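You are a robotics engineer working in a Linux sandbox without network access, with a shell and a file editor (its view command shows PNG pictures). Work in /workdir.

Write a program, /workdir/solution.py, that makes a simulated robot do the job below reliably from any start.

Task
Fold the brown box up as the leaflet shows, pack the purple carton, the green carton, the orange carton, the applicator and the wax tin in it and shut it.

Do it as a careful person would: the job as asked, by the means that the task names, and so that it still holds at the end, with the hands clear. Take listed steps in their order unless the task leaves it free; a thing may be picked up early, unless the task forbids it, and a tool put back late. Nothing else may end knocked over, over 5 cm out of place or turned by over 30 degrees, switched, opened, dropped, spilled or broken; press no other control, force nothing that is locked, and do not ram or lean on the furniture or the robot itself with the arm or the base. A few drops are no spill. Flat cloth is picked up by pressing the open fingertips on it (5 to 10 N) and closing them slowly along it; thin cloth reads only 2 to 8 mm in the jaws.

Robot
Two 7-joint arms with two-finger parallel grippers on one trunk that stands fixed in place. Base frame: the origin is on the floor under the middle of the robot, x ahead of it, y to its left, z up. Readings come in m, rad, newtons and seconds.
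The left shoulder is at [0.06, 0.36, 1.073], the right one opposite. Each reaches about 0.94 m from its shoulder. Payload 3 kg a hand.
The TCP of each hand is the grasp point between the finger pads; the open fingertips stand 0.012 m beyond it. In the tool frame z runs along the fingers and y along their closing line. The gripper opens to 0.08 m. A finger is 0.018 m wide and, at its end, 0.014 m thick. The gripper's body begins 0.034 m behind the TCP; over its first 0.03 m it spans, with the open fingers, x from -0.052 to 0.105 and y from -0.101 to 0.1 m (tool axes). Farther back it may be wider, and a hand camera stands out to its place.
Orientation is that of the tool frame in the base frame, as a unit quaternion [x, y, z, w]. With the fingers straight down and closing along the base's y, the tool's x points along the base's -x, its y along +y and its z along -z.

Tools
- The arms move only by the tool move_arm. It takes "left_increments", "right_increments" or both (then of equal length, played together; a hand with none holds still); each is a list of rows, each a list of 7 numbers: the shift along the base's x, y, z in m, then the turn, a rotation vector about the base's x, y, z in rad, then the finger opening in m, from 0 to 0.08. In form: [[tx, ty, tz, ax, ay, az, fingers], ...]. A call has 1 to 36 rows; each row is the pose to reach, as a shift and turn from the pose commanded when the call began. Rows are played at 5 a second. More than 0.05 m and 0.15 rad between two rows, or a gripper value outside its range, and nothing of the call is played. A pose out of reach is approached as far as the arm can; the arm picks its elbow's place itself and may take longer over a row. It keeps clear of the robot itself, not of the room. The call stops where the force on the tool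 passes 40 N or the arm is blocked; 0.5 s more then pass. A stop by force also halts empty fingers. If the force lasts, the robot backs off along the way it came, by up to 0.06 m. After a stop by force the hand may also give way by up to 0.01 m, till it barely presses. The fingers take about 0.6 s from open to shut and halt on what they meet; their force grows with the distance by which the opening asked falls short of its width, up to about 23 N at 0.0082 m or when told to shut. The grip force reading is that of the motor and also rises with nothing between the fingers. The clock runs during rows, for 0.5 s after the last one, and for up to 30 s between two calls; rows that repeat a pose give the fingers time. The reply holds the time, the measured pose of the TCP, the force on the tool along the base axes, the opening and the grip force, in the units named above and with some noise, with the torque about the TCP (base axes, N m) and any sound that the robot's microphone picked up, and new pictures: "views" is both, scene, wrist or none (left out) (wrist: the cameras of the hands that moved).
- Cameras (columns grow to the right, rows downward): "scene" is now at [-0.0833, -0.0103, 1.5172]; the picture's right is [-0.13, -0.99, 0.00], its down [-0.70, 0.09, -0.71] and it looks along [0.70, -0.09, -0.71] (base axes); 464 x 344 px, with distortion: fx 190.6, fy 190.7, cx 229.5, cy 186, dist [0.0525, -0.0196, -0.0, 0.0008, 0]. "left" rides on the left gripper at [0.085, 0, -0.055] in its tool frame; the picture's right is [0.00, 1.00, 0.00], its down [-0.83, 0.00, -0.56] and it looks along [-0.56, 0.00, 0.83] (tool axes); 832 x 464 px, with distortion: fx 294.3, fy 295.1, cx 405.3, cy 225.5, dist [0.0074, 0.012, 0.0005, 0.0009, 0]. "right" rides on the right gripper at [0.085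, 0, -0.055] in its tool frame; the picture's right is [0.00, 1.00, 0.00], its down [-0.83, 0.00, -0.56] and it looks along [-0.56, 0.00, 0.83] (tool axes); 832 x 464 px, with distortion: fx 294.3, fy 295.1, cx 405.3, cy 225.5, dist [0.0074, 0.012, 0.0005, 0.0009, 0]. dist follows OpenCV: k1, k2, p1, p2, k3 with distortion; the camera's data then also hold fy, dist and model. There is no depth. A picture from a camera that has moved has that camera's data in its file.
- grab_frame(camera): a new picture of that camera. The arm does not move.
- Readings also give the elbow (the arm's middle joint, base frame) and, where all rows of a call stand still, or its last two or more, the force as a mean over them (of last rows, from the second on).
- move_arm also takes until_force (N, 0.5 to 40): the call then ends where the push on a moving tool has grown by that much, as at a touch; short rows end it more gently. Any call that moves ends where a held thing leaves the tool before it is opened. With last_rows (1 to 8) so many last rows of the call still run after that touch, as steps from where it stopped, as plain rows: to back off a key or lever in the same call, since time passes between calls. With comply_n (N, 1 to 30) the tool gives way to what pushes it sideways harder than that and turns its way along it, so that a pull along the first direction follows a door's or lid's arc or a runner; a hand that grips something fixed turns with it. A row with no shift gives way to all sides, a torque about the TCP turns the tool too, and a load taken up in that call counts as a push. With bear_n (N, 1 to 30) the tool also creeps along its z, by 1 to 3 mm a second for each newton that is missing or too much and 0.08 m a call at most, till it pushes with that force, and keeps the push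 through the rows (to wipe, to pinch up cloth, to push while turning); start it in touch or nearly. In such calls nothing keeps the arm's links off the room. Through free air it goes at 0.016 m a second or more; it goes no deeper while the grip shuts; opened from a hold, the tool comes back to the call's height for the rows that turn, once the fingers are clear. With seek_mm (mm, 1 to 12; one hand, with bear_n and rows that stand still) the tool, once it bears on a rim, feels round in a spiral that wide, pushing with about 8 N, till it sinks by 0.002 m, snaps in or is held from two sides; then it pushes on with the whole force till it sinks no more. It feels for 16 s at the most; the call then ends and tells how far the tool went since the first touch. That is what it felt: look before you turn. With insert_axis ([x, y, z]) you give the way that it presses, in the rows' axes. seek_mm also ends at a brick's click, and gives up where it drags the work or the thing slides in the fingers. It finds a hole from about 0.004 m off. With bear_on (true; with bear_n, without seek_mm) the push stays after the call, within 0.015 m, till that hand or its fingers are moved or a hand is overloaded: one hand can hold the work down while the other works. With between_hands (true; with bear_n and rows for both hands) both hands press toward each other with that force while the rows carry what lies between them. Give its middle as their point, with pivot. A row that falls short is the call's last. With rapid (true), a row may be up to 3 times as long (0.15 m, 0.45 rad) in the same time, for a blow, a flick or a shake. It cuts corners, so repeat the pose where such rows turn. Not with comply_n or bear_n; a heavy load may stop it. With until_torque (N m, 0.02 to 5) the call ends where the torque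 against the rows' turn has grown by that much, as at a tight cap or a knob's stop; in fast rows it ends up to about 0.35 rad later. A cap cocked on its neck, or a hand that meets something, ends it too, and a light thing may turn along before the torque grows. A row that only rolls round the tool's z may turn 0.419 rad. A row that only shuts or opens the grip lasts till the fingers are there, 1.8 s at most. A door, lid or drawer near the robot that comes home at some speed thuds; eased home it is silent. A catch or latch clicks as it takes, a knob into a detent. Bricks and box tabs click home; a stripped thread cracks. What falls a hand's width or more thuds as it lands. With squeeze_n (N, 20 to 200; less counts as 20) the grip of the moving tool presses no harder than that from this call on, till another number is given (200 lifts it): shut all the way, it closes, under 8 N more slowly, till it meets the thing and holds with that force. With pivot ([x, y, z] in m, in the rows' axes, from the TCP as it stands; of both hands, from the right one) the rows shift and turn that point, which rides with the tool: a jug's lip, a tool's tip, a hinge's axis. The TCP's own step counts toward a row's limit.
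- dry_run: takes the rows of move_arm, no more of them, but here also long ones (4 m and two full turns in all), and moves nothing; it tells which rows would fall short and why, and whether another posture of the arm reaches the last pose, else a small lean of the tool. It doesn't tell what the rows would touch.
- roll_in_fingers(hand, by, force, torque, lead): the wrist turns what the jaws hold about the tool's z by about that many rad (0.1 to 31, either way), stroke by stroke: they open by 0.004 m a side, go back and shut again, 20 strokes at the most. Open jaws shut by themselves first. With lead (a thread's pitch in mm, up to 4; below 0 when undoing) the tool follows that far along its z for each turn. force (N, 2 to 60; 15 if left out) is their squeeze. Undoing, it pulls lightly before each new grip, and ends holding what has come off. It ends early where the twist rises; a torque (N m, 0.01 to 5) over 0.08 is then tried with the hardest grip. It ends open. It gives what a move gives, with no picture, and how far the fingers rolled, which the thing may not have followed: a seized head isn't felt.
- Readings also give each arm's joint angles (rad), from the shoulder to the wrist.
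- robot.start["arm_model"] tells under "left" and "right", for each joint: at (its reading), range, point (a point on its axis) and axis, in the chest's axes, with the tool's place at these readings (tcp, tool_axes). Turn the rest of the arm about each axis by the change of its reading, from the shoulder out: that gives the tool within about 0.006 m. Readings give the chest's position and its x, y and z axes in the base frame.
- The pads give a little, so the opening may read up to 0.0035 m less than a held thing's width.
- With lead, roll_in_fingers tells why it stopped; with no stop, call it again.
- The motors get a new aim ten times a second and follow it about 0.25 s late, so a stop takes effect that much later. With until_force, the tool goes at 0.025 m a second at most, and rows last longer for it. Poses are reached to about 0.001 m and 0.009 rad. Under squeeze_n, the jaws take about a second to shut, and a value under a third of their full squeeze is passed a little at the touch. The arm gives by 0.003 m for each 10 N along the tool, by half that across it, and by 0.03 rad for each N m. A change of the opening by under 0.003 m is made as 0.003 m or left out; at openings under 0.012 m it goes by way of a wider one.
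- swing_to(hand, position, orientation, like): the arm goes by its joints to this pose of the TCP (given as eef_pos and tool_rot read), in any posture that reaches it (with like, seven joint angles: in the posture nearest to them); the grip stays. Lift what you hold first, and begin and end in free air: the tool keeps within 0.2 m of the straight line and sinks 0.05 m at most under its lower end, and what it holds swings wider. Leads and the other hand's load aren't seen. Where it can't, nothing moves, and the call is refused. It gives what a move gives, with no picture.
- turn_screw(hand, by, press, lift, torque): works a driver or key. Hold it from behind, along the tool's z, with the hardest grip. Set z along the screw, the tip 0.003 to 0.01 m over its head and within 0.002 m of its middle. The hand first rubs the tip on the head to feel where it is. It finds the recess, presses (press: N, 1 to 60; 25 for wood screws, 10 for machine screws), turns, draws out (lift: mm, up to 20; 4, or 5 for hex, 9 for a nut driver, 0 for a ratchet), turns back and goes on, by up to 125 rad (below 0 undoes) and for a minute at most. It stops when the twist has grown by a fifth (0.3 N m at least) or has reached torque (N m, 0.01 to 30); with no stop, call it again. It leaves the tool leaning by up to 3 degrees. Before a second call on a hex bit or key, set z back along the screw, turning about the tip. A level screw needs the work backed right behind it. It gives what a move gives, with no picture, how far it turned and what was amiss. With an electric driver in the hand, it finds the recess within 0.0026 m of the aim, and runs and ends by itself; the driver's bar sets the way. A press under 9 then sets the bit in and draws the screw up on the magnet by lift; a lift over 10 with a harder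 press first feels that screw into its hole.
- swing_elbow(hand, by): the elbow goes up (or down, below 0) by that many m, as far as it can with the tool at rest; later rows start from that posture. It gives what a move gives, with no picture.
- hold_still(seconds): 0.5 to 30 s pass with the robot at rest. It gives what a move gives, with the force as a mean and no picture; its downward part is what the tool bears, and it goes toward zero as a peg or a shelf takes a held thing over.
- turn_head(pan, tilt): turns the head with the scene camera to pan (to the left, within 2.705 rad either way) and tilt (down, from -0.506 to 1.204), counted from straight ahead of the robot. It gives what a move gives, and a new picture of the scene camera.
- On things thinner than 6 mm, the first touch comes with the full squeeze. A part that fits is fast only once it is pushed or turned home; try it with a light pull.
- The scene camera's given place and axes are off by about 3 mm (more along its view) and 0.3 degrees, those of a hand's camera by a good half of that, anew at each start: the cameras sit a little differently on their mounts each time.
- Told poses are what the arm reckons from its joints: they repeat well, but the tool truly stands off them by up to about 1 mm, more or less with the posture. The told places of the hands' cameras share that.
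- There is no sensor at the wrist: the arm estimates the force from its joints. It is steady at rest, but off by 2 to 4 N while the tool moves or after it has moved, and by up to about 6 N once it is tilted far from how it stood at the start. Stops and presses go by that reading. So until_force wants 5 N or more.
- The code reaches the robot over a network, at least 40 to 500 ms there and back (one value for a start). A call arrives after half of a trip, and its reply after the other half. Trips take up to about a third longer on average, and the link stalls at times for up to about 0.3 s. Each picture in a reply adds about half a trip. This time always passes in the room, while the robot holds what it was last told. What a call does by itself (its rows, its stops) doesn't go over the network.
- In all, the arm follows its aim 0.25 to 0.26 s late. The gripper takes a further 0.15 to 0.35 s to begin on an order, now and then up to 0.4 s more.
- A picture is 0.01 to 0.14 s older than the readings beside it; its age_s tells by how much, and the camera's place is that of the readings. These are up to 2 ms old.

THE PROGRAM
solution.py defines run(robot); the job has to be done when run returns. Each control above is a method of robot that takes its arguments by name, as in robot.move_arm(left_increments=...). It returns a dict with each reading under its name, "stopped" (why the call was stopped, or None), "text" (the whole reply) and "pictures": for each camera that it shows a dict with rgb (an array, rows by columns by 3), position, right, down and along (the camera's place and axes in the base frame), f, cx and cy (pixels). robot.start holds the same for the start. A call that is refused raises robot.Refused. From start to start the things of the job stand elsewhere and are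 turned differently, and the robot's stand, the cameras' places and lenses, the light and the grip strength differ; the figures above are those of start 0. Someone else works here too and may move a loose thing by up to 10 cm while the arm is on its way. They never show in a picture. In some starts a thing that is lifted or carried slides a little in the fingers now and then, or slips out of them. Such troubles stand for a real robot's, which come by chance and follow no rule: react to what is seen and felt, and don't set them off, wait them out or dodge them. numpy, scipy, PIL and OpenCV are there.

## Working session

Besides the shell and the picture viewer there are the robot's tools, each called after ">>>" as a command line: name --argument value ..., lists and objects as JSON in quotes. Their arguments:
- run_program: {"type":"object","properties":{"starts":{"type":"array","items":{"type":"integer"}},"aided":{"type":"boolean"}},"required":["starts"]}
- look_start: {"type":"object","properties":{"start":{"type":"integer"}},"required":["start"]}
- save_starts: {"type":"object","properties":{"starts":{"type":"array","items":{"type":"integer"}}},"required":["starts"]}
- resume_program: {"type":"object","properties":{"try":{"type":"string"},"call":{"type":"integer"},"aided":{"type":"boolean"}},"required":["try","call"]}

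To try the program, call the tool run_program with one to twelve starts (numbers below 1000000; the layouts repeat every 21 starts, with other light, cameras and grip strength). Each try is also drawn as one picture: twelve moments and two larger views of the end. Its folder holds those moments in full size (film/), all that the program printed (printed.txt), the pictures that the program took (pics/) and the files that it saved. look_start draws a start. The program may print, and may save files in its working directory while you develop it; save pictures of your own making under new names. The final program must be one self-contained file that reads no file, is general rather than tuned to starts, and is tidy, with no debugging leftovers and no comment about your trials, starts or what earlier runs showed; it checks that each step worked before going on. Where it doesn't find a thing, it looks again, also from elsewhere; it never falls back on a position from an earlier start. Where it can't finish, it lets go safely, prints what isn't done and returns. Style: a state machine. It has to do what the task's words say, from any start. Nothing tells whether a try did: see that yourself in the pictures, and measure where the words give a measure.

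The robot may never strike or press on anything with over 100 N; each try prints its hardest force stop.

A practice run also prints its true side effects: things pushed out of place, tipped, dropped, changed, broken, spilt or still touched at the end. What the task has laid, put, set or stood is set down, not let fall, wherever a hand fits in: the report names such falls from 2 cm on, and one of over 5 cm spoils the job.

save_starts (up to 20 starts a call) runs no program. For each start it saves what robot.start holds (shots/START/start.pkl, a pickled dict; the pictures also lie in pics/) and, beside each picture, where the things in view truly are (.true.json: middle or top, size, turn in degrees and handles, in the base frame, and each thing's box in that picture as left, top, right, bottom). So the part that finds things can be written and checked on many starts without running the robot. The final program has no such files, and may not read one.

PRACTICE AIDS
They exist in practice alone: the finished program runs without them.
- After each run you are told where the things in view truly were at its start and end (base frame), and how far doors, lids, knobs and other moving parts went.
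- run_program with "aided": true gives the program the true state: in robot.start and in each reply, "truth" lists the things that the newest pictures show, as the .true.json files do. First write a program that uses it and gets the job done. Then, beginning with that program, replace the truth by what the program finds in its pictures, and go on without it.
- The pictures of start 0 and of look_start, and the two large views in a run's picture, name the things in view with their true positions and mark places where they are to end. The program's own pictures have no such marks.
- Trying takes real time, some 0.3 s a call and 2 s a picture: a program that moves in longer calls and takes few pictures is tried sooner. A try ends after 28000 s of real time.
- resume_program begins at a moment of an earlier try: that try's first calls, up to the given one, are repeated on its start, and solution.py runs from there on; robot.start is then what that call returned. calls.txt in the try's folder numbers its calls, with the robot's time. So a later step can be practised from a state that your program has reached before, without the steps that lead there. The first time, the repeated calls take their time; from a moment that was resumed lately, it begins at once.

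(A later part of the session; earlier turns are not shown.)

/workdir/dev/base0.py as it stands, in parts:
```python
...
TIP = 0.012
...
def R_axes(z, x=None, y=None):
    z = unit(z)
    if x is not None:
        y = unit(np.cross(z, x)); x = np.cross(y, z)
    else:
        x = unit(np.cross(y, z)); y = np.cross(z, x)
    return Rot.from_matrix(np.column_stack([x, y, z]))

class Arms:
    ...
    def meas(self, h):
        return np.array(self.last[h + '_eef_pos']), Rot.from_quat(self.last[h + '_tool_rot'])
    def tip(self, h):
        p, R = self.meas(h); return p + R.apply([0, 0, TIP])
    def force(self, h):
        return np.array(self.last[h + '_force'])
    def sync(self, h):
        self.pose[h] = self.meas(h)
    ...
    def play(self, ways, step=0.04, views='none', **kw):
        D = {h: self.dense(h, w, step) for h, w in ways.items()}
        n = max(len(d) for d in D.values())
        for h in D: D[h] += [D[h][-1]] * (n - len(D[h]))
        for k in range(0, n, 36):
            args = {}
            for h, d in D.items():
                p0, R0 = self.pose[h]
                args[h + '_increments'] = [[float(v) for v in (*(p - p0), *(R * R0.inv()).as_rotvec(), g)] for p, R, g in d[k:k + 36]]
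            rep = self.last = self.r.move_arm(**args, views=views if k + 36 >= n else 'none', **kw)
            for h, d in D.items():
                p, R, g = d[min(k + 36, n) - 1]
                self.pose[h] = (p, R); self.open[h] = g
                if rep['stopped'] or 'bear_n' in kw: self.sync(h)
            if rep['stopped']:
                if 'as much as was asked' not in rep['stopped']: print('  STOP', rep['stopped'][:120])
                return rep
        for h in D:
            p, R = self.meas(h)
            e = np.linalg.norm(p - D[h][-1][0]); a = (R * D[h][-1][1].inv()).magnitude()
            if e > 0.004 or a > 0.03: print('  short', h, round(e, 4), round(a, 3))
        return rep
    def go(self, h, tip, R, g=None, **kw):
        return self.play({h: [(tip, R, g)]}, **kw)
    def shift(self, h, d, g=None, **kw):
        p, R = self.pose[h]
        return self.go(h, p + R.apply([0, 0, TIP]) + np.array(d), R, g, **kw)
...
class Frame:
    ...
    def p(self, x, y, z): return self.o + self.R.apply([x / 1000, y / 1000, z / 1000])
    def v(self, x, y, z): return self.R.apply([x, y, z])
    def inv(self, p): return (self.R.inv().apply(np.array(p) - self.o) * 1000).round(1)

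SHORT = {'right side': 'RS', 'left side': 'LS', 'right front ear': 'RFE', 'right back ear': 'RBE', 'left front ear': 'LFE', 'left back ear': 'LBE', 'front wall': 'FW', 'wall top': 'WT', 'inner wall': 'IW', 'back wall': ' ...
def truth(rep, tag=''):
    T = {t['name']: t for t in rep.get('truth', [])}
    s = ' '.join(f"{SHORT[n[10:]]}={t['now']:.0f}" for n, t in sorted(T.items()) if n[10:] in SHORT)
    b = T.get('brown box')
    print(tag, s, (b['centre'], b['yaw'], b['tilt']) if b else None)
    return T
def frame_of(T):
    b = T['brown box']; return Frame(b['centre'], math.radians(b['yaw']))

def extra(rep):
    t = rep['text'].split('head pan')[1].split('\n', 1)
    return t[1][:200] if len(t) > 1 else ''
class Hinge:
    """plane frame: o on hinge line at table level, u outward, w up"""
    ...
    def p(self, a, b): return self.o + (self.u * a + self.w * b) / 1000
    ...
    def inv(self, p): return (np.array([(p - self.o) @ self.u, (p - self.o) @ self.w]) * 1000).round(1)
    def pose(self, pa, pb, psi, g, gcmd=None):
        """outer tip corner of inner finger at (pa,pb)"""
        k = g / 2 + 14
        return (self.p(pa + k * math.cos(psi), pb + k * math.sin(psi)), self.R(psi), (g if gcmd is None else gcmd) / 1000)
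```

>>> run_program --starts '[0]' --aided true

```text
start 0: the program ran to its end; ended at 19 s after 10 calls; force stops 0; side effects: none; picture: runs/011_start0/film.png
truly, at the start (base frame, m): brown box middle [0.702, -0.223, 0.741], turned 176.0 degrees; purple carton middle [0.873, 0.088, 0.757], turned 68.0 degrees; brown box inside top [0.702, -0.224, 0.743], turned 176.0 degrees; green carton middle [0.813, 0.113, 0.753], turned 68.0 degrees; orange carton middle [0.753, 0.137, 0.754], turned 68.0 degrees; applicator middle [0.699, 0.16, 0.755], turned 68.0 degrees; wax tin middle [0.639, 0.184, 0.754], turned 68.0 degrees; brown box right side middle [0.574, -0.214, 0.741], turned to 0.0 degrees (shut 90.0, open 0.0); brown box right front ear middle [0.583, -0.096, 0.741], turned to -0.0 degrees (shut 90.0, open 0.0); brown box right back ear middle [0.566, -0.331, 0.741], turned to 0.0 degrees (shut 90.0, open 0.0); brown box front wall middle [0.711, -0.105, 0.741], turned to -0.0 degrees (shut 90.0, open 0.0); brown box back wall middle [0.694, -0.341, 0.741], turned to -0.0 degrees (shut 90.0, open 0.0); blue goods tray middle [0.757, 0.136, 0.744], turned 68.0 degrees; brown box wall top middle [0.713, -0.075, 0.741], turned to -0.0 degrees (shut 90.0, open 0.0); brown box right lid wing middle [0.568, -0.448, 0.741], turned to 0.0 degrees (shut 90.0, open 0.0); brown box inner wall middle [0.715, -0.046, 0.741], turned to -0.0 degrees (shut 90.0, open 0.0)
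truly, at the end (base frame, m): brown box middle [0.712, -0.223, 0.742], turned 176.0 degrees; purple carton middle [0.873, 0.088, 0.757], turned 68.0 degrees; brown box inside top [0.712, -0.225, 0.743], turned 176.0 degrees; green carton middle [0.813, 0.113, 0.753], turned 68.0 degrees; orange carton middle [0.753, 0.137, 0.754], turned 68.0 degrees; applicator middle [0.699, 0.16, 0.755], turned 68.0 degrees; wax tin middle [0.639, 0.184, 0.754], turned 68.0 degrees; brown box right side middle [0.584, -0.213, 0.742], turned to 0.1 degrees (shut 90.0, open 0.0); brown box right back ear middle [0.575, -0.33, 0.742], turned to 0.2 degrees (shut 90.0, open 0.0); brown box right front ear middle [0.593, -0.096, 0.742], turned to 0.0 degrees (shut 90.0, open 0.0); brown box back wall middle [0.702, -0.341, 0.741], turned to -0.0 degrees (shut 90.0, open 0.0); brown box front wall middle [0.721, -0.105, 0.742], turned to 0.1 degrees (shut 90.0, open 0.0); brown box wall top middle [0.723, -0.075, 0.742], turned to -0.0 degrees (shut 90.0, open 0.0); brown box inner wall middle [0.725, -0.046, 0.742], turned to -0.0 degrees (shut 90.0, open 0.0); brown box right lid wing middle [0.576, -0.448, 0.742], turned to 0.1 degrees (shut 90.0, open 0.0); brown box left side middle [0.839, -0.233, 0.742], turned to 0.0 degrees (shut 90.0, open 0.0)
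truly, parts that move: brown box right side turns from 90 (shut) to 0 (open) degrees: 0 at the start, 0 to 11.5 on the way, 0.1 at the end; brown box right front ear turns from 90 (shut) to 0 (open) degrees: -0 at the start, -0 to -0 on the way, 0 at the end; brown box right back ear turns from 90 (shut) to 0 (open) degrees: 0 at the start, 0 to 0.2 on the way, 0.2 at the end; brown box front wall turns from 90 (shut) to 0 (open) degrees: -0 at the start, -0 to 0.2 on the way, 0.1 at the end; brown box back wall turns from 90 (shut) to 0 (open) degrees: -0 at the start, -0 to -0 on the way, -0 at the end; brown box wall top turns from 90 (shut) to 0 (open) degrees: -0 at the start, -0 to -0 on the way, -0 at the end; brown box right lid wing turns from 90 (shut) to 0 (open) degrees: 0 at the start, 0 to 0.1 on the way, 0.1 at the end; brown box inner wall turns from 90 (shut) to 0 (open) degrees: -0 at the start, -0 to -0 on the way, -0 at the end
 BW=-0 FW=-0 IW=-0 RBE=0 RFE=-0 RW=0 RS=0 WT=-0 ([0.702, -0.223, 0.741], 176.0, 0)
  short right 0.0069 0.014
press 0.0 [-1.  -0.1] [14.6  1.8] [-4.3 -1.  18.6] 0.0791 0.2 
  short right 0.007 0.013
close 0.0 [-1.9 -1.1] [13.9  2. ] [-6.1  0.5 18.7] 0.074 7.1 
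  short right 0.0058 0.021
6 5.0 [-1.9 -1.1] [13.8  4.4] [-3.1  1.4 12.4] 0.074 6.8 
  short right 0.0048 0.025
14 11.5 [-2.9 -1.2] [12.3  7.5] [-5.  -1.4 11.4] 0.0724 6.0 
  short right 0.0052 0.019
22 0.0 [-3.  -0.2] [ 9.9 11.6] [ 0.2 -1.7  9.9] 0.0675 0.0 
  short right 0.0051 0.014
30 0.0 [-3.  -0.2] [ 8.6 15.5] [-1.  -1.8 12. ] 0.0664 0.0 
  short right 0.0045 0.014
40 0.0 [-3.  -0.2] [ 5.7 19.3] [-0.1 -2.6 11.1] 0.0624 0.0 
  short right 0.0077 0.028
up 0.1 [-10.   -0.7] [ 7.8 74.3] [ 0.5 -2.   1.7] 0.0799 0.1
```

```bash
cd /workdir; sed -i "s/if e > 0.004 or a > 0.03/if e > 0.012 or a > 0.05/" dev/base0.py; cat dev/base0.py > solution.py; cat >> solution.py <<'E'
def run(robot):
    A = Arms(robot)
    B = frame_of(truth(robot.start))
    H = Hinge(B, (101.5, 0, 0), (1, 0, 0), (0, 1, 0))
    def rp(tag, rep):
        T = {t['name']: t for t in rep.get('truth', [])}
        print(tag, T.get('brown box right side', {}).get('now'), B.inv(T['brown box']['centre'])[:2] if T else '', H.inv(A.tip('right')), A.force('right'), rep['right_opening'], rep['right_gripper_force'], extra(rep))
    a = 24; D = math.radians
    A.play({'right': [H.pose(-a - 14, 80, D(-1.5), 80), H.pose(-a - 14, 8, D(-1.5), 80)]})
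    rp('press', A.play({'right': [H.pose(-a - 14, -6, D(-0.5), 80)]}, step=0.003, views='wrist'))
    rp('close', A.play({'right': [H.pose(-a - 14, -6, D(-0.5), 77, 63)] * 3}, views='wrist'))
    def at(th):
        E = np.array([53 * math.cos(D(th)) + a + 14, 1.5 + 53 * math.sin(D(th)) - 3 - 1])
        g = np.linalg.norm(E) - 14
        return H.pose(-a - 14, -7.5, math.atan2(E[1], E[0]) + D(1), g, g - 14)
    for seq in ((3, 6), (10, 14), (18, 22), (26, 30), (35, 40)):
        rp(seq[-1], A.play({'right': [at(t) for t in seq]}, views='wrist'))
    A.shift('right', [0, 0, 0.012])
    A.shift('right', [0, 0, 0], 0.08)
    rp('up', A.shift('right', [0, 0, 0.06], views='wrist'))
E
```

```text
(no output)
```

>>> run_program --starts '[0]' --aided true

```text
start 0: the program ran to its end; ended at 19 s after 11 calls; force stops 1, the hardest at 40 N; side effects: none; picture: runs/012_start0/film.png
truly, at the start (base frame, m): brown box middle [0.702, -0.223, 0.741], turned 176.0 degrees; purple carton middle [0.873, 0.088, 0.757], turned 68.0 degrees; brown box inside top [0.702, -0.224, 0.743], turned 176.0 degrees; green carton middle [0.813, 0.113, 0.753], turned 68.0 degrees; orange carton middle [0.753, 0.137, 0.754], turned 68.0 degrees; applicator middle [0.699, 0.16, 0.755], turned 68.0 degrees; wax tin middle [0.639, 0.184, 0.754], turned 68.0 degrees; brown box right side middle [0.574, -0.214, 0.741], turned to 0.0 degrees (shut 90.0, open 0.0); brown box right front ear middle [0.583, -0.096, 0.741], turned to -0.0 degrees (shut 90.0, open 0.0); brown box right back ear middle [0.566, -0.331, 0.741], turned to 0.0 degrees (shut 90.0, open 0.0); brown box front wall middle [0.711, -0.105, 0.741], turned to -0.0 degrees (shut 90.0, open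 0.0); brown box back wall middle [0.694, -0.341, 0.741], turned to -0.0 degrees (shut 90.0, open 0.0); blue goods tray middle [0.757, 0.136, 0.744], turned 68.0 degrees; brown box wall top middle [0.713, -0.075, 0.741], turned to -0.0 degrees (shut 90.0, open 0.0); brown box right lid wing middle [0.568, -0.448, 0.741], turned to 0.0 degrees (shut 90.0, open 0.0); brown box inner wall middle [0.715, -0.046, 0.741], turned to -0.0 degrees (shut 90.0, open 0.0)
truly, at the end (base frame, m): brown box middle [0.717, -0.224, 0.742], turned 175.0 degrees; purple carton middle [0.873, 0.088, 0.757], turned 68.0 degrees; brown box inside top [0.717, -0.226, 0.743], turned 175.0 degrees; green carton middle [0.813, 0.113, 0.753], turned 68.0 degrees; orange carton middle [0.753, 0.137, 0.754], turned 68.0 degrees; applicator middle [0.699, 0.16, 0.755], turned 68.0 degrees; wax tin middle [0.639, 0.184, 0.754], turned 68.0 degrees; brown box right side middle [0.59, -0.213, 0.743], turned to 4.2 degrees (shut 90.0, open 0.0); brown box right back ear middle [0.58, -0.33, 0.744], turned to 0.1 degrees (shut 90.0, open 0.0); brown box right front ear middle [0.6, -0.096, 0.743], turned to 0.0 degrees (shut 90.0, open 0.0); brown box back wall middle [0.707, -0.342, 0.742], turned to -0.0 degrees (shut 90.0, open 0.0); brown box front wall middle [0.728, -0.106, 0.742], turned to 0.0 degrees (shut 90.0, open 0.0); brown box wall top middle [0.73, -0.076, 0.742], turned to -0.0 degrees (shut 90.0, open 0.0); brown box inner wall middle [0.733, -0.047, 0.742], turned to -0.0 degrees (shut 90.0, open 0.0); brown box right lid wing middle [0.58, -0.448, 0.742], turned to 0.1 degrees (shut 90.0, open 0.0); brown box left side middle [0.845, -0.235, 0.742], turned to 0.0 degrees (shut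 90.0, open 0.0)
truly, parts that move: brown box right side turns from 90 (shut) to 0 (open) degrees: 0 at the start, 0 to 17.4 on the way, 4.2 at the end; brown box right front ear turns from 90 (shut) to 0 (open) degrees: -0 at the start, -0 to -0 on the way, 0 at the end; brown box right back ear turns from 90 (shut) to 0 (open) degrees: 0 at the start, 0 to 0.2 on the way, 0.1 at the end; brown box front wall turns from 90 (shut) to 0 (open) degrees: -0 at the start, -0 to 0.3 on the way, 0 at the end; brown box back wall turns from 90 (shut) to 0 (open) degrees: -0 at the start, -0 to 0.1 on the way, -0 at the end; brown box wall top turns from 90 (shut) to 0 (open) degrees: -0 at the start, -0 to -0 on the way, -0 at the end; brown box right lid wing turns from 90 (shut) to 0 (open) degrees: 0 at the start, 0 to 0.1 on the way, 0.1 at the end; brown box inner wall turns from 90 (shut) to 0 (open) degrees: -0 at the start, -0 to -0 on the way, -0 at the end
 BW=-0 FW=-0 IW=-0 RBE=0 RFE=-0 RW=0 RS=0 WT=-0 ([0.702, -0.223, 0.741], 176.0, 0)
press 0.0 [-1.  -0.1] [14.9  1.8] [-5.6 -2.3 20.7] 0.0788 0.0 
close 0.6 [-5.  -0.3] [13.4  1.9] [-6.2  0.3 19.9] 0.0683 13.9 
6 4.6 [-5.  -0.3] [12.9  4. ] [-6.4 -0.4 20.1] 0.0683 13.6 
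14 10.7 [-7.  -0.5] [11.9  6.9] [-4.3  4.  17.8] 0.067 10.6 
22 17.4 [-7.  -0.5] [10.9 10.3] [-5.4 -1.6 18.4] 0.0664 11.9 
  STOP stopped in row 2 (right hand): the force on the tool passed its limit at 40 N (the readings are from after the stop); th
30 4.2 [-14.   0.] [ 8.3 13.6] [-3.5 -1.   7.1] 0.0616 0.0 stops so far: 1, the hardest at 40 N
stopped in row 2 (right hand): the force on the tool passed its limit at 40 N (the readings are from after the stop); the commanded pose is now the measured one
40 4.2 [-13.    0.1] [ 4.5 17.4] [ 2.  -0.4 13.9] 0.0559 0.0 stops so far: 1, the hardest at 40 N
up 4.2 [-15.  -0.] [ 7.8 82.4] [ 1.5 -1.1  2.5] 0.0797 0.1 stops so far: 1, the hardest at 40 N
```

```bash
cd /workdir; cat dev/base0.py > solution.py; cat >> solution.py <<'E'
def run(robot):
    A = Arms(robot)
    B = frame_of(truth(robot.start))
    D = math.radians
    def rp(tag, rep):
        T = {t['name']: t for t in rep.get('truth', [])}
        print(tag, T.get('brown box right side', {}).get('now'), B.inv(T['brown box']['centre'])[:2] if T else '', B.inv(A.tip('right')), B.R.inv().apply(A.force('right')).round(1), rep['right_opening'], rep['right_gripper_force'], extra(rep))
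    for nm, R, y, z in (('table', R_axes([0, 0, -1], x=B.v(1, 0, 0)), 0, 0), ('card', R_axes([0, 0, -1], x=B.v(1, 0, 0)), 60, 3), ('cardroll', R_axes(B.v(0, 0.15, -1), x=B.v(1, 0, 0)), 60, 5)):
        x = -170 if nm == 'table' else 0
        y = 80 if nm == 'table' else y
        A.go('right', B.p(x, y, 60), R, 0); A.go('right', B.p(x, y, z + 3), R, 0)
        rp(nm, A.go('right', B.p(x, y, z - 8), R, step=0.003))
        rp(' +', A.go('right', B.p(x, y + 20, z - 8), R, step=0.003, views='wrist'))
        rp(' -', A.go('right', B.p(x, y, z - 8), R, step=0.003))
        A.go('right', B.p(x, y, 60), R, 0)
    rep = A.go('right', B.p(80, 0, 80), R, views='wrist'); B = frame_of(truth(rep))
    H = Hinge(B, (101.5, 0, 0), (1, 0, 0), (0, 1, 0))
    a = 24
    A.play({'right': [H.pose(-a - 14, 80, D(0), 80), H.pose(-a - 14, 8, D(0), 80)]})
    rp('press', A.play({'right': [H.pose(-a - 14, -6, D(0.5), 80)]}, step=0.003))
    rp('close', A.play({'right': [H.pose(-a - 14, -6, D(0.5), 77, 66)] * 3}, views='wrist'))
    def at(th):
        E = np.array([53 * math.cos(D(th)) + a + 14, 1.5 + 53 * math.sin(D(th)) - 3 - 1])
        g = np.linalg.norm(E) - 14
        return H.pose(-a - 14, -6, math.atan2(E[1], E[0]) + D(1), g - 4, 66 if th < 25 else 62)
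    rp('roll', A.play({'right': [at(t) for t in (4, 10, 17, 24, 31, 38, 45)]}, views='wrist'))
    A.shift('right', [0, 0, 0.012])
    A.shift('right', [0, 0, 0], 0.08)
    rp('up', A.shift('right', [0, 0, 0.06], views='wrist'))
E
```

```text
(no output)
```

>>> run_program --starts '[0]' --aided true

```text
start 0: the program ran to its end; ended at 47 s after 26 calls; force stops 0; side effects: none; picture: runs/013_start0/film.png
truly, at the start (base frame, m): brown box middle [0.702, -0.223, 0.741], turned 176.0 degrees; purple carton middle [0.873, 0.088, 0.757], turned 68.0 degrees; brown box inside top [0.702, -0.224, 0.743], turned 176.0 degrees; green carton middle [0.813, 0.113, 0.753], turned 68.0 degrees; orange carton middle [0.753, 0.137, 0.754], turned 68.0 degrees; applicator middle [0.699, 0.16, 0.755], turned 68.0 degrees; wax tin middle [0.639, 0.184, 0.754], turned 68.0 degrees; brown box right side middle [0.574, -0.214, 0.741], turned to 0.0 degrees (shut 90.0, open 0.0); brown box right front ear middle [0.583, -0.096, 0.741], turned to -0.0 degrees (shut 90.0, open 0.0); brown box right back ear middle [0.566, -0.331, 0.741], turned to 0.0 degrees (shut 90.0, open 0.0); brown box front wall middle [0.711, -0.105, 0.741], turned to -0.0 degrees (shut 90.0, open 0.0); brown box back wall middle [0.694, -0.341, 0.741], turned to -0.0 degrees (shut 90.0, open 0.0); blue goods tray middle [0.757, 0.136, 0.744], turned 68.0 degrees; brown box wall top middle [0.713, -0.075, 0.741], turned to -0.0 degrees (shut 90.0, open 0.0); brown box right lid wing middle [0.568, -0.448, 0.741], turned to 0.0 degrees (shut 90.0, open 0.0); brown box inner wall middle [0.715, -0.046, 0.741], turned to -0.0 degrees (shut 90.0, open 0.0)
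truly, at the end (base frame, m): brown box middle [0.702, -0.223, 0.741], turned 176.0 degrees; purple carton middle [0.873, 0.088, 0.757], turned 68.0 degrees; brown box inside top [0.702, -0.224, 0.743], turned 176.0 degrees; green carton middle [0.813, 0.113, 0.753], turned 68.0 degrees; orange carton middle [0.753, 0.137, 0.754], turned 68.0 degrees; applicator middle [0.699, 0.16, 0.755], turned 68.0 degrees; wax tin middle [0.639, 0.184, 0.754], turned 68.0 degrees; brown box right side middle [0.574, -0.214, 0.741], turned to 0.0 degrees (shut 90.0, open 0.0); brown box right back ear middle [0.566, -0.331, 0.741], turned to 0.0 degrees (shut 90.0, open 0.0); brown box right front ear middle [0.583, -0.096, 0.741], turned to -0.0 degrees (shut 90.0, open 0.0); brown box back wall middle [0.694, -0.341, 0.741], turned to -0.0 degrees (shut 90.0, open 0.0); brown box front wall middle [0.711, -0.105, 0.741], turned to -0.0 degrees (shut 90.0, open 0.0); brown box wall top middle [0.713, -0.075, 0.741], turned to -0.0 degrees (shut 90.0, open 0.0); brown box inner wall middle [0.715, -0.046, 0.741], turned to -0.0 degrees (shut 90.0, open 0.0); brown box left side middle [0.83, -0.232, 0.741], turned to 0.0 degrees (shut 90.0, open 0.0); brown box right lid wing middle [0.568, -0.448, 0.741], turned to 0.0 degrees (shut 90.0, open 0.0)
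truly, parts that move: brown box right side turns from 90 (shut) to 0 (open) degrees: 0 at the start, 0 to 0 on the way, 0 at the end; brown box right front ear turns from 90 (shut) to 0 (open) degrees: -0 at the start, -0 to -0 on the way, -0 at the end; brown box right back ear turns from 90 (shut) to 0 (open) degrees: 0 at the start, 0 to 0 on the way, 0 at the end; brown box front wall turns from 90 (shut) to 0 (open) degrees: -0 at the start, -0 to -0 on the way, -0 at the end; brown box back wall turns from 90 (shut) to 0 (open) degrees: -0 at the start, -0 to -0 on the way, -0 at the end; brown box wall top turns from 90 (shut) to 0 (open) degrees: -0 at the start, -0 to -0 on the way, -0 at the end; brown box right lid wing turns from 90 (shut) to 0 (open) degrees: 0 at the start, 0 to 0 on the way, 0 at the end; brown box inner wall turns from 90 (shut) to 0 (open) degrees: -0 at the start, -0 to -0 on the way, -0 at the end
 BW=-0 FW=-0 IW=-0 RBE=0 RFE=-0 RW=0 RS=0 WT=-0 ([0.702, -0.223, 0.741], 176.0, 0)
  short right 0.0577 0.004
  short right 0.0572 0.004
table None [0. 0.] [-166.9   80.2   49.1] [ 1.8 -0.1  1.6] 0.0 18.2 
  short right 0.0573 0.004
 + None [0. 0.] [-168.2  100.4   49.3] [-0.1  0.1  0.4] 0.0 17.9 
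  short right 0.0577 0.004
 - None [0. 0.] [-166.7   80.4   49.6] [1.7 0.7 0.7] 0.0 17.8 
  short right 0.0562 0.005
  short right 0.0578 0.006
  short right 0.0581 0.004
  short right 0.0573 0.004
card 0.0 [0. 0.] [ 2.  60.2 52.3] [-0.2  0.7  2.4] 0.0 18.5 
  short right 0.0576 0.004
 + 0.0 [0. 0.] [ 2.3 80.6 52.6] [-0.4  0.9  3.3] 0.0 17.8 
  short right 0.0573 0.004
 - 0.0 [0. 0.] [ 2.  60.4 52.3] [-0.8 -0.7  0.9] 0.0 18.1 
  short right 0.0577 0.004
  short right 0.0583 0.003
  short right 0.0573 0.002
  short right 0.0573 0.002
cardroll 0.0 [0. 0.] [ 2.1 60.1 54.2] [2.  0.5 1.2] 0.0 18.2 
  short right 0.0579 0.002
 + 0.0 [0. 0.] [ 1.6 80.3 54.8] [ 1.7 -0.2  1.2] 0.0 18.3 
  short right 0.0573 0.002
 - 0.0 [0. 0.] [ 1.6 60.2 54.2] [ 1.8 -0.3  1.4] 0.0 17.9 
  short right 0.0576 0.002
  short right 0.0571 0.005
 BW=-0 FW=-0 IW=-0 LS=0 RBE=0 RFE=-0 RW=0 RS=0 WT=-0 ([0.702, -0.223, 0.741], 176.0, 0)
  short right 0.0582 0.004
  short right 0.0572 0.005
press 0.0 [0. 0.] [119.1   0.   51.6] [ 1.1 -1.2  1.1] 0.0799 0.0 
  short right 0.0571 0.005
close 0.0 [0. 0.] [118.    0.   51.5] [ 0.7 -1.2  1.3] 0.0659 0.0 
  short right 0.0579 0.007
roll 0.0 [0. 0.] [107.9   0.5  72.2] [-1.7  0.4  2. ] 0.0621 0.2 
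  short right 0.0567 0.005
  short right 0.0572 0.005
  short right 0.0582 0.006
up 0.0 [0. 0.] [107.3  -0.2 144.5] [0.4 1.4 3.2] 0.0799 0.0
```

```bash
cd /workdir; python3 - <<'E'
s=open('dev/base0.py').read()
s=s.replace("if e > 0.012 or a > 0.05: print('  short', h, round(e, 4), round(a, 3))","if e > 0.004 + 0.0006 * np.linalg.norm(self.force(h)) or a > 0.06: print('  short', h, round(e, 4), round(a, 3), extra(rep)); self.sync(h)")
open('dev/base0.py','w').write(s)
t=open('solution.py').read()
t=s+t[t.index('def run('):]
t=t.replace("x = -170 if nm == 'table' else 0","x = 163 if nm == 'table' else 0").replace("y = 80 if nm == 'table' else y","y = 250 if nm == 'table' else y")
open('solution.py','w').write(t)
E
```

```text
(no output)
```

>>> run_program --starts '[0]' --aided true

```text
start 0: the program ran to its end; ended at 45 s after 26 calls; force stops 2, the hardest at 40 N; side effects: none; picture: runs/014_start0/film.png
truly, at the start (base frame, m): brown box middle [0.702, -0.223, 0.741], turned 176.0 degrees; purple carton middle [0.873, 0.088, 0.757], turned 68.0 degrees; brown box inside top [0.702, -0.224, 0.743], turned 176.0 degrees; green carton middle [0.813, 0.113, 0.753], turned 68.0 degrees; orange carton middle [0.753, 0.137, 0.754], turned 68.0 degrees; applicator middle [0.699, 0.16, 0.755], turned 68.0 degrees; wax tin middle [0.639, 0.184, 0.754], turned 68.0 degrees; brown box right side middle [0.574, -0.214, 0.741], turned to 0.0 degrees (shut 90.0, open 0.0); brown box right front ear middle [0.583, -0.096, 0.741], turned to -0.0 degrees (shut 90.0, open 0.0); brown box right back ear middle [0.566, -0.331, 0.741], turned to 0.0 degrees (shut 90.0, open 0.0); brown box front wall middle [0.711, -0.105, 0.741], turned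 to -0.0 degrees (shut 90.0, open 0.0); brown box back wall middle [0.694, -0.341, 0.741], turned to -0.0 degrees (shut 90.0, open 0.0); blue goods tray middle [0.757, 0.136, 0.744], turned 68.0 degrees; brown box wall top middle [0.713, -0.075, 0.741], turned to -0.0 degrees (shut 90.0, open 0.0); brown box right lid wing middle [0.568, -0.448, 0.741], turned to 0.0 degrees (shut 90.0, open 0.0); brown box inner wall middle [0.715, -0.046, 0.741], turned to -0.0 degrees (shut 90.0, open 0.0)
truly, at the end (base frame, m): brown box middle [0.715, -0.228, 0.741], turned 176.0 degrees; purple carton middle [0.873, 0.088, 0.757], turned 68.0 degrees; brown box inside top [0.715, -0.23, 0.743], turned 176.0 degrees; green carton middle [0.813, 0.113, 0.753], turned 68.0 degrees; orange carton middle [0.753, 0.137, 0.754], turned 68.0 degrees; applicator middle [0.699, 0.16, 0.755], turned 68.0 degrees; wax tin middle [0.639, 0.184, 0.754], turned 68.0 degrees; brown box right side middle [0.587, -0.219, 0.742], turned to 0.0 degrees (shut 90.0, open 0.0); brown box right back ear middle [0.579, -0.336, 0.742], turned to 0.3 degrees (shut 90.0, open 0.0); brown box right front ear middle [0.596, -0.102, 0.742], turned to 0.3 degrees (shut 90.0, open 0.0); brown box back wall middle [0.706, -0.346, 0.741], turned to -0.0 degrees (shut 90.0, open 0.0); brown box front wall middle [0.724, -0.11, 0.742], turned to 0.1 degrees (shut 90.0, open 0.0); brown box wall top middle [0.726, -0.081, 0.742], turned to -0.0 degrees (shut 90.0, open 0.0); brown box inner wall middle [0.728, -0.051, 0.742], turned to -0.0 degrees (shut 90.0, open 0.0); brown box right lid wing middle [0.58, -0.454, 0.742], turned to 0.1 degrees (shut 90.0, open 0.0); brown box left side middle [0.843, -0.238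, 0.742], turned to 0.2 degrees (shut 90.0, open 0.0)
truly, parts that move: brown box right side turns from 90 (shut) to 0 (open) degrees: 0 at the start, 0 to 1.4 on the way, 0 at the end; brown box right front ear turns from 90 (shut) to 0 (open) degrees: -0 at the start, -0 to 0.3 on the way, 0.3 at the end; brown box right back ear turns from 90 (shut) to 0 (open) degrees: 0 at the start, 0 to 0.3 on the way, 0.3 at the end; brown box front wall turns from 90 (shut) to 0 (open) degrees: -0 at the start, -0 to 0.3 on the way, 0.1 at the end; brown box back wall turns from 90 (shut) to 0 (open) degrees: -0 at the start, -0 to 0.2 on the way, -0 at the end; brown box wall top turns from 90 (shut) to 0 (open) degrees: -0 at the start, -0 to -0 on the way, -0 at the end; brown box right lid wing turns from 90 (shut) to 0 (open) degrees: 0 at the start, 0 to 0.1 on the way, 0.1 at the end; brown box inner wall turns from 90 (shut) to 0 (open) degrees: -0 at the start, -0 to -0 on the way, -0 at the end
 BW=-0 FW=-0 IW=-0 RBE=0 RFE=-0 RW=0 RS=0 WT=-0 ([0.702, -0.223, 0.741], 176.0, 0)
  STOP stopped in row 3 (right hand): the force on the tool passed its limit at 40 N (the readings are from after the stop); th
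table 0.0 [0. 0.] [163.6 249.6   0.6] [ 0.1 -0.5  2.3] 0.01 0.0 stops so far: 1, the hardest at 40 N
stopped in row 3 (right hand): the force on the tool passed its limit at 40 N (the readings are from after the stop); the commanded pose is now the measured one
  STOP stopped in row 5 (right hand): the force on the tool passed its limit at 40 N (the readings are from after the stop); th
 + 0.0 [0. 0.] [163.2 255.8   0.3] [ 1.3 -0.5  1.6] 0.0 0.2 stops so far: 2, the hardest at 40 N
stopped in row 5 (right hand): the force on the tool passed its limit at 40 N (the readings are from after the stop); the commanded pose is now the measured one
 - 0.0 [0. 0.] [162.9 255.3   0.2] [ 9.4 10.4 21.6] 0.0008 1.8 stops so far: 2, the hardest at 40 N
card 0.0 [-1.  -0.1] [-1.2 59.6  3.1] [ 5.3  2.  17.5] 0.0 0.1 stops so far: 2, the hardest at 40 N
 + 0.1 [-2.  13.9] [-2.6 75.7  3.2] [ 0.7 -5.6 14.4] 0.0 0.0 stops so far: 2, the hardest at 40 N
 - 0.1 [-3.2  2.8] [-3.  62.8  3.4] [ 0.6  6.7 17.5] 0.0 0.1 stops so far: 2, the hardest at 40 N
cardroll 0.1 [-3.1  1.8] [-1.5 59.7  3.9] [ 5.   1.9 15.1] 0.0 0.0 stops so far: 2, the hardest at 40 N
 + 0.1 [-4.2 17.7] [-2.2 76.3  4. ] [ 3.3 -4.1 14.4] 0.0005 1.0 stops so far: 2, the hardest at 40 N
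 - 0.2 [-4.4  5.7] [-2.8 61.8  4. ] [ 1.1  3.9 13.7] 0.0 0.1 stops so far: 2, the hardest at 40 N
 BW=0 FW=0 IW=0 LFE=-0 LS=0 RBE=0 RFE=0 RS=0 WT=-0 ([0.706, -0.228, 0.741], 176.0, 0)
press 0.2 [0. 0.] [115.9  -0.4   2.2] [ 6.1  3.2 19.3] 0.0786 0.1 stops so far: 2, the hardest at 40 N
close 1.4 [-5.  -0.3] [114.6  -1.1   2.4] [ 7.4  1.6 19.7] 0.0694 7.2 stops so far: 2, the hardest at 40 N
roll 0.0 [-8.  -0.6] [104.   -1.6  20.3] [ 4.1  3.2 16.1] 0.0599 0.0 stops so far: 2, the hardest at 40 N
up 0.0 [-9.  -0.6] [105.7   0.1  86.2] [-0.   2.1  3. ] 0.0799 0.1 stops so far: 2, the hardest at 40 N
```

```bash
cd /workdir
cat dev/base0.py > solution.py; cat >> solution.py <<'E'
def run(robot):
    A = Arms(robot)
    B = frame_of(truth(robot.start))
    D = math.radians
    def rp(tag, rep):
        T = {t['name']: t for t in rep.get('truth', [])}
        p, R = A.meas('right'); psi = math.degrees(math.asin(R.apply([0, 0, 1]) @ H.u))
        print(tag, T.get('brown box right side', {}).get('now'), B.inv(T['brown box']['centre'])[:2] if T else '', H.inv(A.tip('right')), 'psi %.1f' % psi, B.R.inv().apply(A.force('right')).round(1), 'tq %.2f' % (np.array(rep['right_ft_torque']) @ B.v(0, 1, 0)), rep['right_opening'], rep['right_gripper_force'])
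    def rel(rows, **kw):
        A.last = robot.move_arm(right_increments=[[float(v) for v in r] for r in rows], **kw); A.sync('right'); A.open['right'] = rows[-1][6]
        if A.last['stopped']: print('STOP', A.last['stopped'][:80])
        return A.last
    for attempt in range(2):
        H = Hinge(B, (101.5, 0, 0), (1, 0, 0), (0, 1, 0))
        a = 24
        A.play({'right': [H.pose(-a - 14, 80, D(-1.5), 80), H.pose(-a - 14, 10, D(-1.5), 80)]})
        rp('near', A.play({'right': [H.pose(-a - 14, 3.5, D(-1.5), 80)]}, step=0.002))
        rp('press', rel([[0, 0, 0, 0, 0, 0, 0.08]] * 6, bear_n=20))
        rp('close', rel([[0, 0, 0, 0, 0, 0, 0.068]] * 4, bear_n=20, views='wrist'))
        ax = np.cross(H.u, H.w)
        for seq in ((1.5, 3, 5), (2, 4, 6), (2, 4, 6), (2, 4, 6), (2, 4, 6)):
            p, R = A.meas('right'); e = R.apply([0, 1, 0]); e *= np.sign(e @ H.u)
            piv = R.apply([0, 0, TIP]) - e * (A.last['right_opening'] / 2 + 0.012)
            g = min(A.open['right'], A.last['right_opening'] - 0.003)
            if A.open['right'] - g < 0.003: g = A.open['right']
            rp('roll %.3f' % g, rel([[0, 0, 0, *(ax * D(t)), g] for t in seq], bear_n=20, pivot=[float(v) for v in piv], views='wrist'))
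        A.shift('right', [0, 0, 0.012])
        A.shift('right', [0, 0, 0], 0.08)
        rep = A.shift('right', [0, 0, 0.06], views='wrist'); rp('up', rep)
        B = frame_of({t['name']: t for t in rep['truth']})
E
```

```text
(no output)
```

>>> run_program --starts '[0]' --aided true

```text
start 0: the program ran to its end; ended at 39 s after 24 calls; force stops 1, the hardest at 40 N; side effects: none; picture: runs/015_start0/film.png
truly, at the start (base frame, m): brown box middle [0.702, -0.223, 0.741], turned 176.0 degrees; purple carton middle [0.873, 0.088, 0.757], turned 68.0 degrees; brown box inside top [0.702, -0.224, 0.743], turned 176.0 degrees; green carton middle [0.813, 0.113, 0.753], turned 68.0 degrees; orange carton middle [0.753, 0.137, 0.754], turned 68.0 degrees; applicator middle [0.699, 0.16, 0.755], turned 68.0 degrees; wax tin middle [0.639, 0.184, 0.754], turned 68.0 degrees; brown box right side middle [0.574, -0.214, 0.741], turned to 0.0 degrees (shut 90.0, open 0.0); brown box right front ear middle [0.583, -0.096, 0.741], turned to -0.0 degrees (shut 90.0, open 0.0); brown box right back ear middle [0.566, -0.331, 0.741], turned to 0.0 degrees (shut 90.0, open 0.0); brown box front wall middle [0.711, -0.105, 0.741], turned to -0.0 degrees (shut 90.0, open 0.0); brown box back wall middle [0.694, -0.341, 0.741], turned to -0.0 degrees (shut 90.0, open 0.0); blue goods tray middle [0.757, 0.136, 0.744], turned 68.0 degrees; brown box wall top middle [0.713, -0.075, 0.741], turned to -0.0 degrees (shut 90.0, open 0.0); brown box right lid wing middle [0.568, -0.448, 0.741], turned to 0.0 degrees (shut 90.0, open 0.0); brown box inner wall middle [0.715, -0.046, 0.741], turned to -0.0 degrees (shut 90.0, open 0.0)
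truly, at the end (base frame, m): brown box middle [0.719, -0.224, 0.741], turned 175.0 degrees; purple carton middle [0.873, 0.088, 0.757], turned 68.0 degrees; brown box inside top [0.719, -0.226, 0.743], turned 175.0 degrees; green carton middle [0.813, 0.113, 0.753], turned 68.0 degrees; orange carton middle [0.753, 0.137, 0.754], turned 68.0 degrees; applicator middle [0.699, 0.16, 0.755], turned 68.0 degrees; wax tin middle [0.639, 0.184, 0.754], turned 68.0 degrees; brown box right side middle [0.591, -0.213, 0.742], turned to 0.5 degrees (shut 90.0, open 0.0); brown box right back ear middle [0.581, -0.33, 0.742], turned to 0.4 degrees (shut 90.0, open 0.0); brown box right front ear middle [0.602, -0.095, 0.742], turned to 0.0 degrees (shut 90.0, open 0.0); brown box back wall middle [0.708, -0.342, 0.742], turned to 0.0 degrees (shut 90.0, open 0.0); brown box front wall middle [0.73, -0.106, 0.742], turned to 0.2 degrees (shut 90.0, open 0.0); brown box wall top middle [0.732, -0.076, 0.742], turned to -0.0 degrees (shut 90.0, open 0.0); brown box inner wall middle [0.735, -0.047, 0.742], turned to -0.0 degrees (shut 90.0, open 0.0); brown box right lid wing middle [0.581, -0.447, 0.742], turned to 0.1 degrees (shut 90.0, open 0.0); brown box left side middle [0.847, -0.235, 0.742], turned to 0.2 degrees (shut 90.0, open 0.0)
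truly, parts that move: brown box right side turns from 90 (shut) to 0 (open) degrees: 0 at the start, 0 to 12.4 on the way, 0.5 at the end; brown box right front ear turns from 90 (shut) to 0 (open) degrees: -0 at the start, -0 to -0 on the way, 0 at the end; brown box right back ear turns from 90 (shut) to 0 (open) degrees: 0 at the start, 0 to 0.4 on the way, 0.4 at the end; brown box front wall turns from 90 (shut) to 0 (open) degrees: -0 at the start, -0 to 0.2 on the way, 0.2 at the end; brown box back wall turns from 90 (shut) to 0 (open) degrees: -0 at the start, -0 to 0.1 on the way, 0 at the end; brown box wall top turns from 90 (shut) to 0 (open) degrees: -0 at the start, -0 to -0 on the way, -0 at the end; brown box right lid wing turns from 90 (shut) to 0 (open) degrees: 0 at the start, 0 to 0.1 on the way, 0.1 at the end; brown box inner wall turns from 90 (shut) to 0 (open) degrees: -0 at the start, -0 to -0 on the way, -0 at the end
 BW=-0 FW=-0 IW=-0 RBE=0 RFE=-0 RW=0 RS=0 WT=-0 ([0.702, -0.223, 0.741], 176.0, 0)
near 0.0 [0. 0.] [15.7  2.4] psi -1.5 [ 0.3 -1.2  2.7] tq -0.09 0.0799 0.1
press 0.0 [-1.  -0.1] [15.2  1.8] psi -1.6 [ 4.8  2.1 20.3] tq -0.21 0.0797 0.0
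close 0.2 [-4.  -0.3] [14.6  1.8] psi -1.9 [ 5.6  0.1 19.4] tq -0.00 0.0691 3.5
roll 0.068 4.9 [-4.  -0.3] [14.1  4. ] psi 1.8 [ 5.1  0.8 21.7] tq 0.63 0.0691 2.9
roll 0.068 12.4 [-4.  -0.3] [13.4  8. ] psi 7.5 [ 5.8  1.4 23.1] tq 0.96 0.0686 2.0
roll 0.068 0.0 [-4.  -0.3] [11.3 12. ] psi 13.5 [ 2.9  0.3 24.3] tq 1.01 0.0662 0.1
roll 0.063 0.1 [-4.  -0.3] [ 8.3 15.9] psi 19.3 [-1.2  3.1 23.5] tq 0.91 0.0618 0.0
roll 0.059 0.1 [-2.9 -1.2] [ 5.8 19.2] psi 25.3 [-4.9  2.4 23.7] tq 0.89 0.0578 0.1
  short right 0.0104 0.024 
up 0.2 [-7.  -0.5] [13.4 79.5] psi 27.5 [0.3 1.6 0.6] tq 0.01 0.0797 0.0
near 0.2 [0. 0.] [17.5  2.4] psi -1.0 [1.3 2.7 7. ] tq 0.29 0.0797 0.0
press 0.2 [0. 0.] [16.8  1.6] psi -1.6 [ 6.5  4.7 19.5] tq 0.52 0.0786 0.1
STOP stopped in row 1 (right hand): the force on the tool passed its limit at 40 N (t
close 0.2 [-4.  -0.3] [15.6  2.1] psi -1.8 [2.  0.3 2.6] tq 0.18 0.0675 0.1
roll 0.065 0.5 [-5.1  0.6] [15.4  4.9] psi 2.5 [ 4.2  1.4 11.8] tq 0.26 0.0637 0.0
roll 0.061 0.5 [-5.1  0.6] [13.   7.2] psi 7.6 [ 4.3  1.9 23.5] tq 0.74 0.0591 0.0
roll 0.056 0.5 [-4.  -0.3] [11.1 10.5] psi 13.4 [ 0.2  2.3 23.3] tq 0.79 0.0551 0.1
roll 0.052 0.5 [-4.  -0.3] [ 8.8 14.3] psi 19.2 [-5.8  2.  20.9] tq 0.60 0.0516 0.1
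roll 0.049 0.5 [-3.  -0.2] [ 6.8 17.4] psi 25.3 [-6.5  0.6 21. ] tq 0.55 0.0478 0.0
  short right 0.0108 0.028 stops so far: 1, the hardest at 40 N
up 0.5 [-10.    0.3] [14.  79.2] psi 27.4 [-0.7  0.4  1.6] tq -0.19 0.0797 0.1
```

```bash
cd /workdir; cat >> dev/base0.py <<'E'
D = math.radians
def rel(A, h, rows, **kw):
    A.last = A.r.move_arm(**{h + '_increments': [[float(v) for v in r] for r in rows]}, **kw); A.sync(h); A.open[h] = rows[-1][6]
    if A.last['stopped'] and 'as was asked' not in A.last['stopped']: print('STOP', A.last['stopped'][:80])
    return A.last
LONG = {v: 'brown box ' + k for k, v in SHORT.items()}
def rp(A, h, H, tag, part='RS'):
    rep = A.last
    T = {t['name']: t for t in rep.get('truth', [])}
    p, R = A.meas(h); psi = math.degrees(math.asin(R.apply([0, 0, 1]) @ H.u))
    f = A.force(h)
    print(tag, [T.get(LONG[k], {}).get('now') for k in part.split()], T['brown box']['centre'][:2] if 'brown box' in T else '', H.inv(A.tip(h)), 'psi %.1f' % psi, 'F %.0f %.0f' % (f @ H.u, f[2]), 'tq %.2f' % (np.array(rep[h + '_ft_torque']) @ np.cross(H.w, H.u)), rep[h + '_opening'], rep[h + '_gripper_force'])
E
cat dev/base0.py > solution.py; cat >> solution.py <<'E'
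def run(robot):
    A = Arms(robot); h = 'right'
    B = frame_of(truth(robot.start))
    for sq, seq in ((0.004, (3, 8, 14, 20, 26)), (0.006, (2, 5, 9, 13, 17, 21, 25, 29)), (0.006, (3, 8, 14, 20, 26, 32))):
        H = Hinge(B, (101.5, 0, 0), (1, 0, 0), (0, 1, 0))
        a = 23
        A.play({h: [H.pose(-a - 14, 80, D(-3.5), 80), H.pose(-a - 14, 10, D(-3.5), 80)]})
        A.play({h: [H.pose(-a - 14, 2, D(-3.5), 80)]}, step=0.001, until_force=5); rp(A, h, H, 'touch')
        A.shift(h, -H.u * 0.0055 + H.w * 0.0005, step=0.002); rp(A, h, H, 'slide')
        ax = np.cross(H.u, H.w)
        def piv(k):
            p, R = A.meas(h); e = R.apply([0, 1, 0]); e *= np.sign(e @ H.u)
            return [float(v) for v in R.apply([0, 0, TIP]) + k * e * (A.last['right_opening'] / 2 + 0.012)]
        rel(A, h, [[0, 0, 0, *(ax * D(t)), 0.08] for t in (1, 2, 2.5, 2.5, 2.5, 2.5)], bear_n=20, pivot=piv(1)); rp(A, h, H, 'press')
        g = A.last['right_opening'] - sq
        rel(A, h, [[0, 0, 0, 0, 0, 0, g]] * 3 + [[0, 0, 0, *(ax * D(t)), g - (0.004 if t > 12 else 0)] for t in seq], bear_n=20, pivot=piv(-1), views='wrist'); rp(A, h, H, 'roll')
        A.shift(h, [0, 0, 0.012])
        A.shift(h, [0, 0, 0], 0.08)
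        rep = A.shift(h, [0, 0, 0.06], views='wrist'); rp(A, h, H, 'up')
        B = frame_of({t['name']: t for t in rep['truth']})
E
```

```text
(no output)
```

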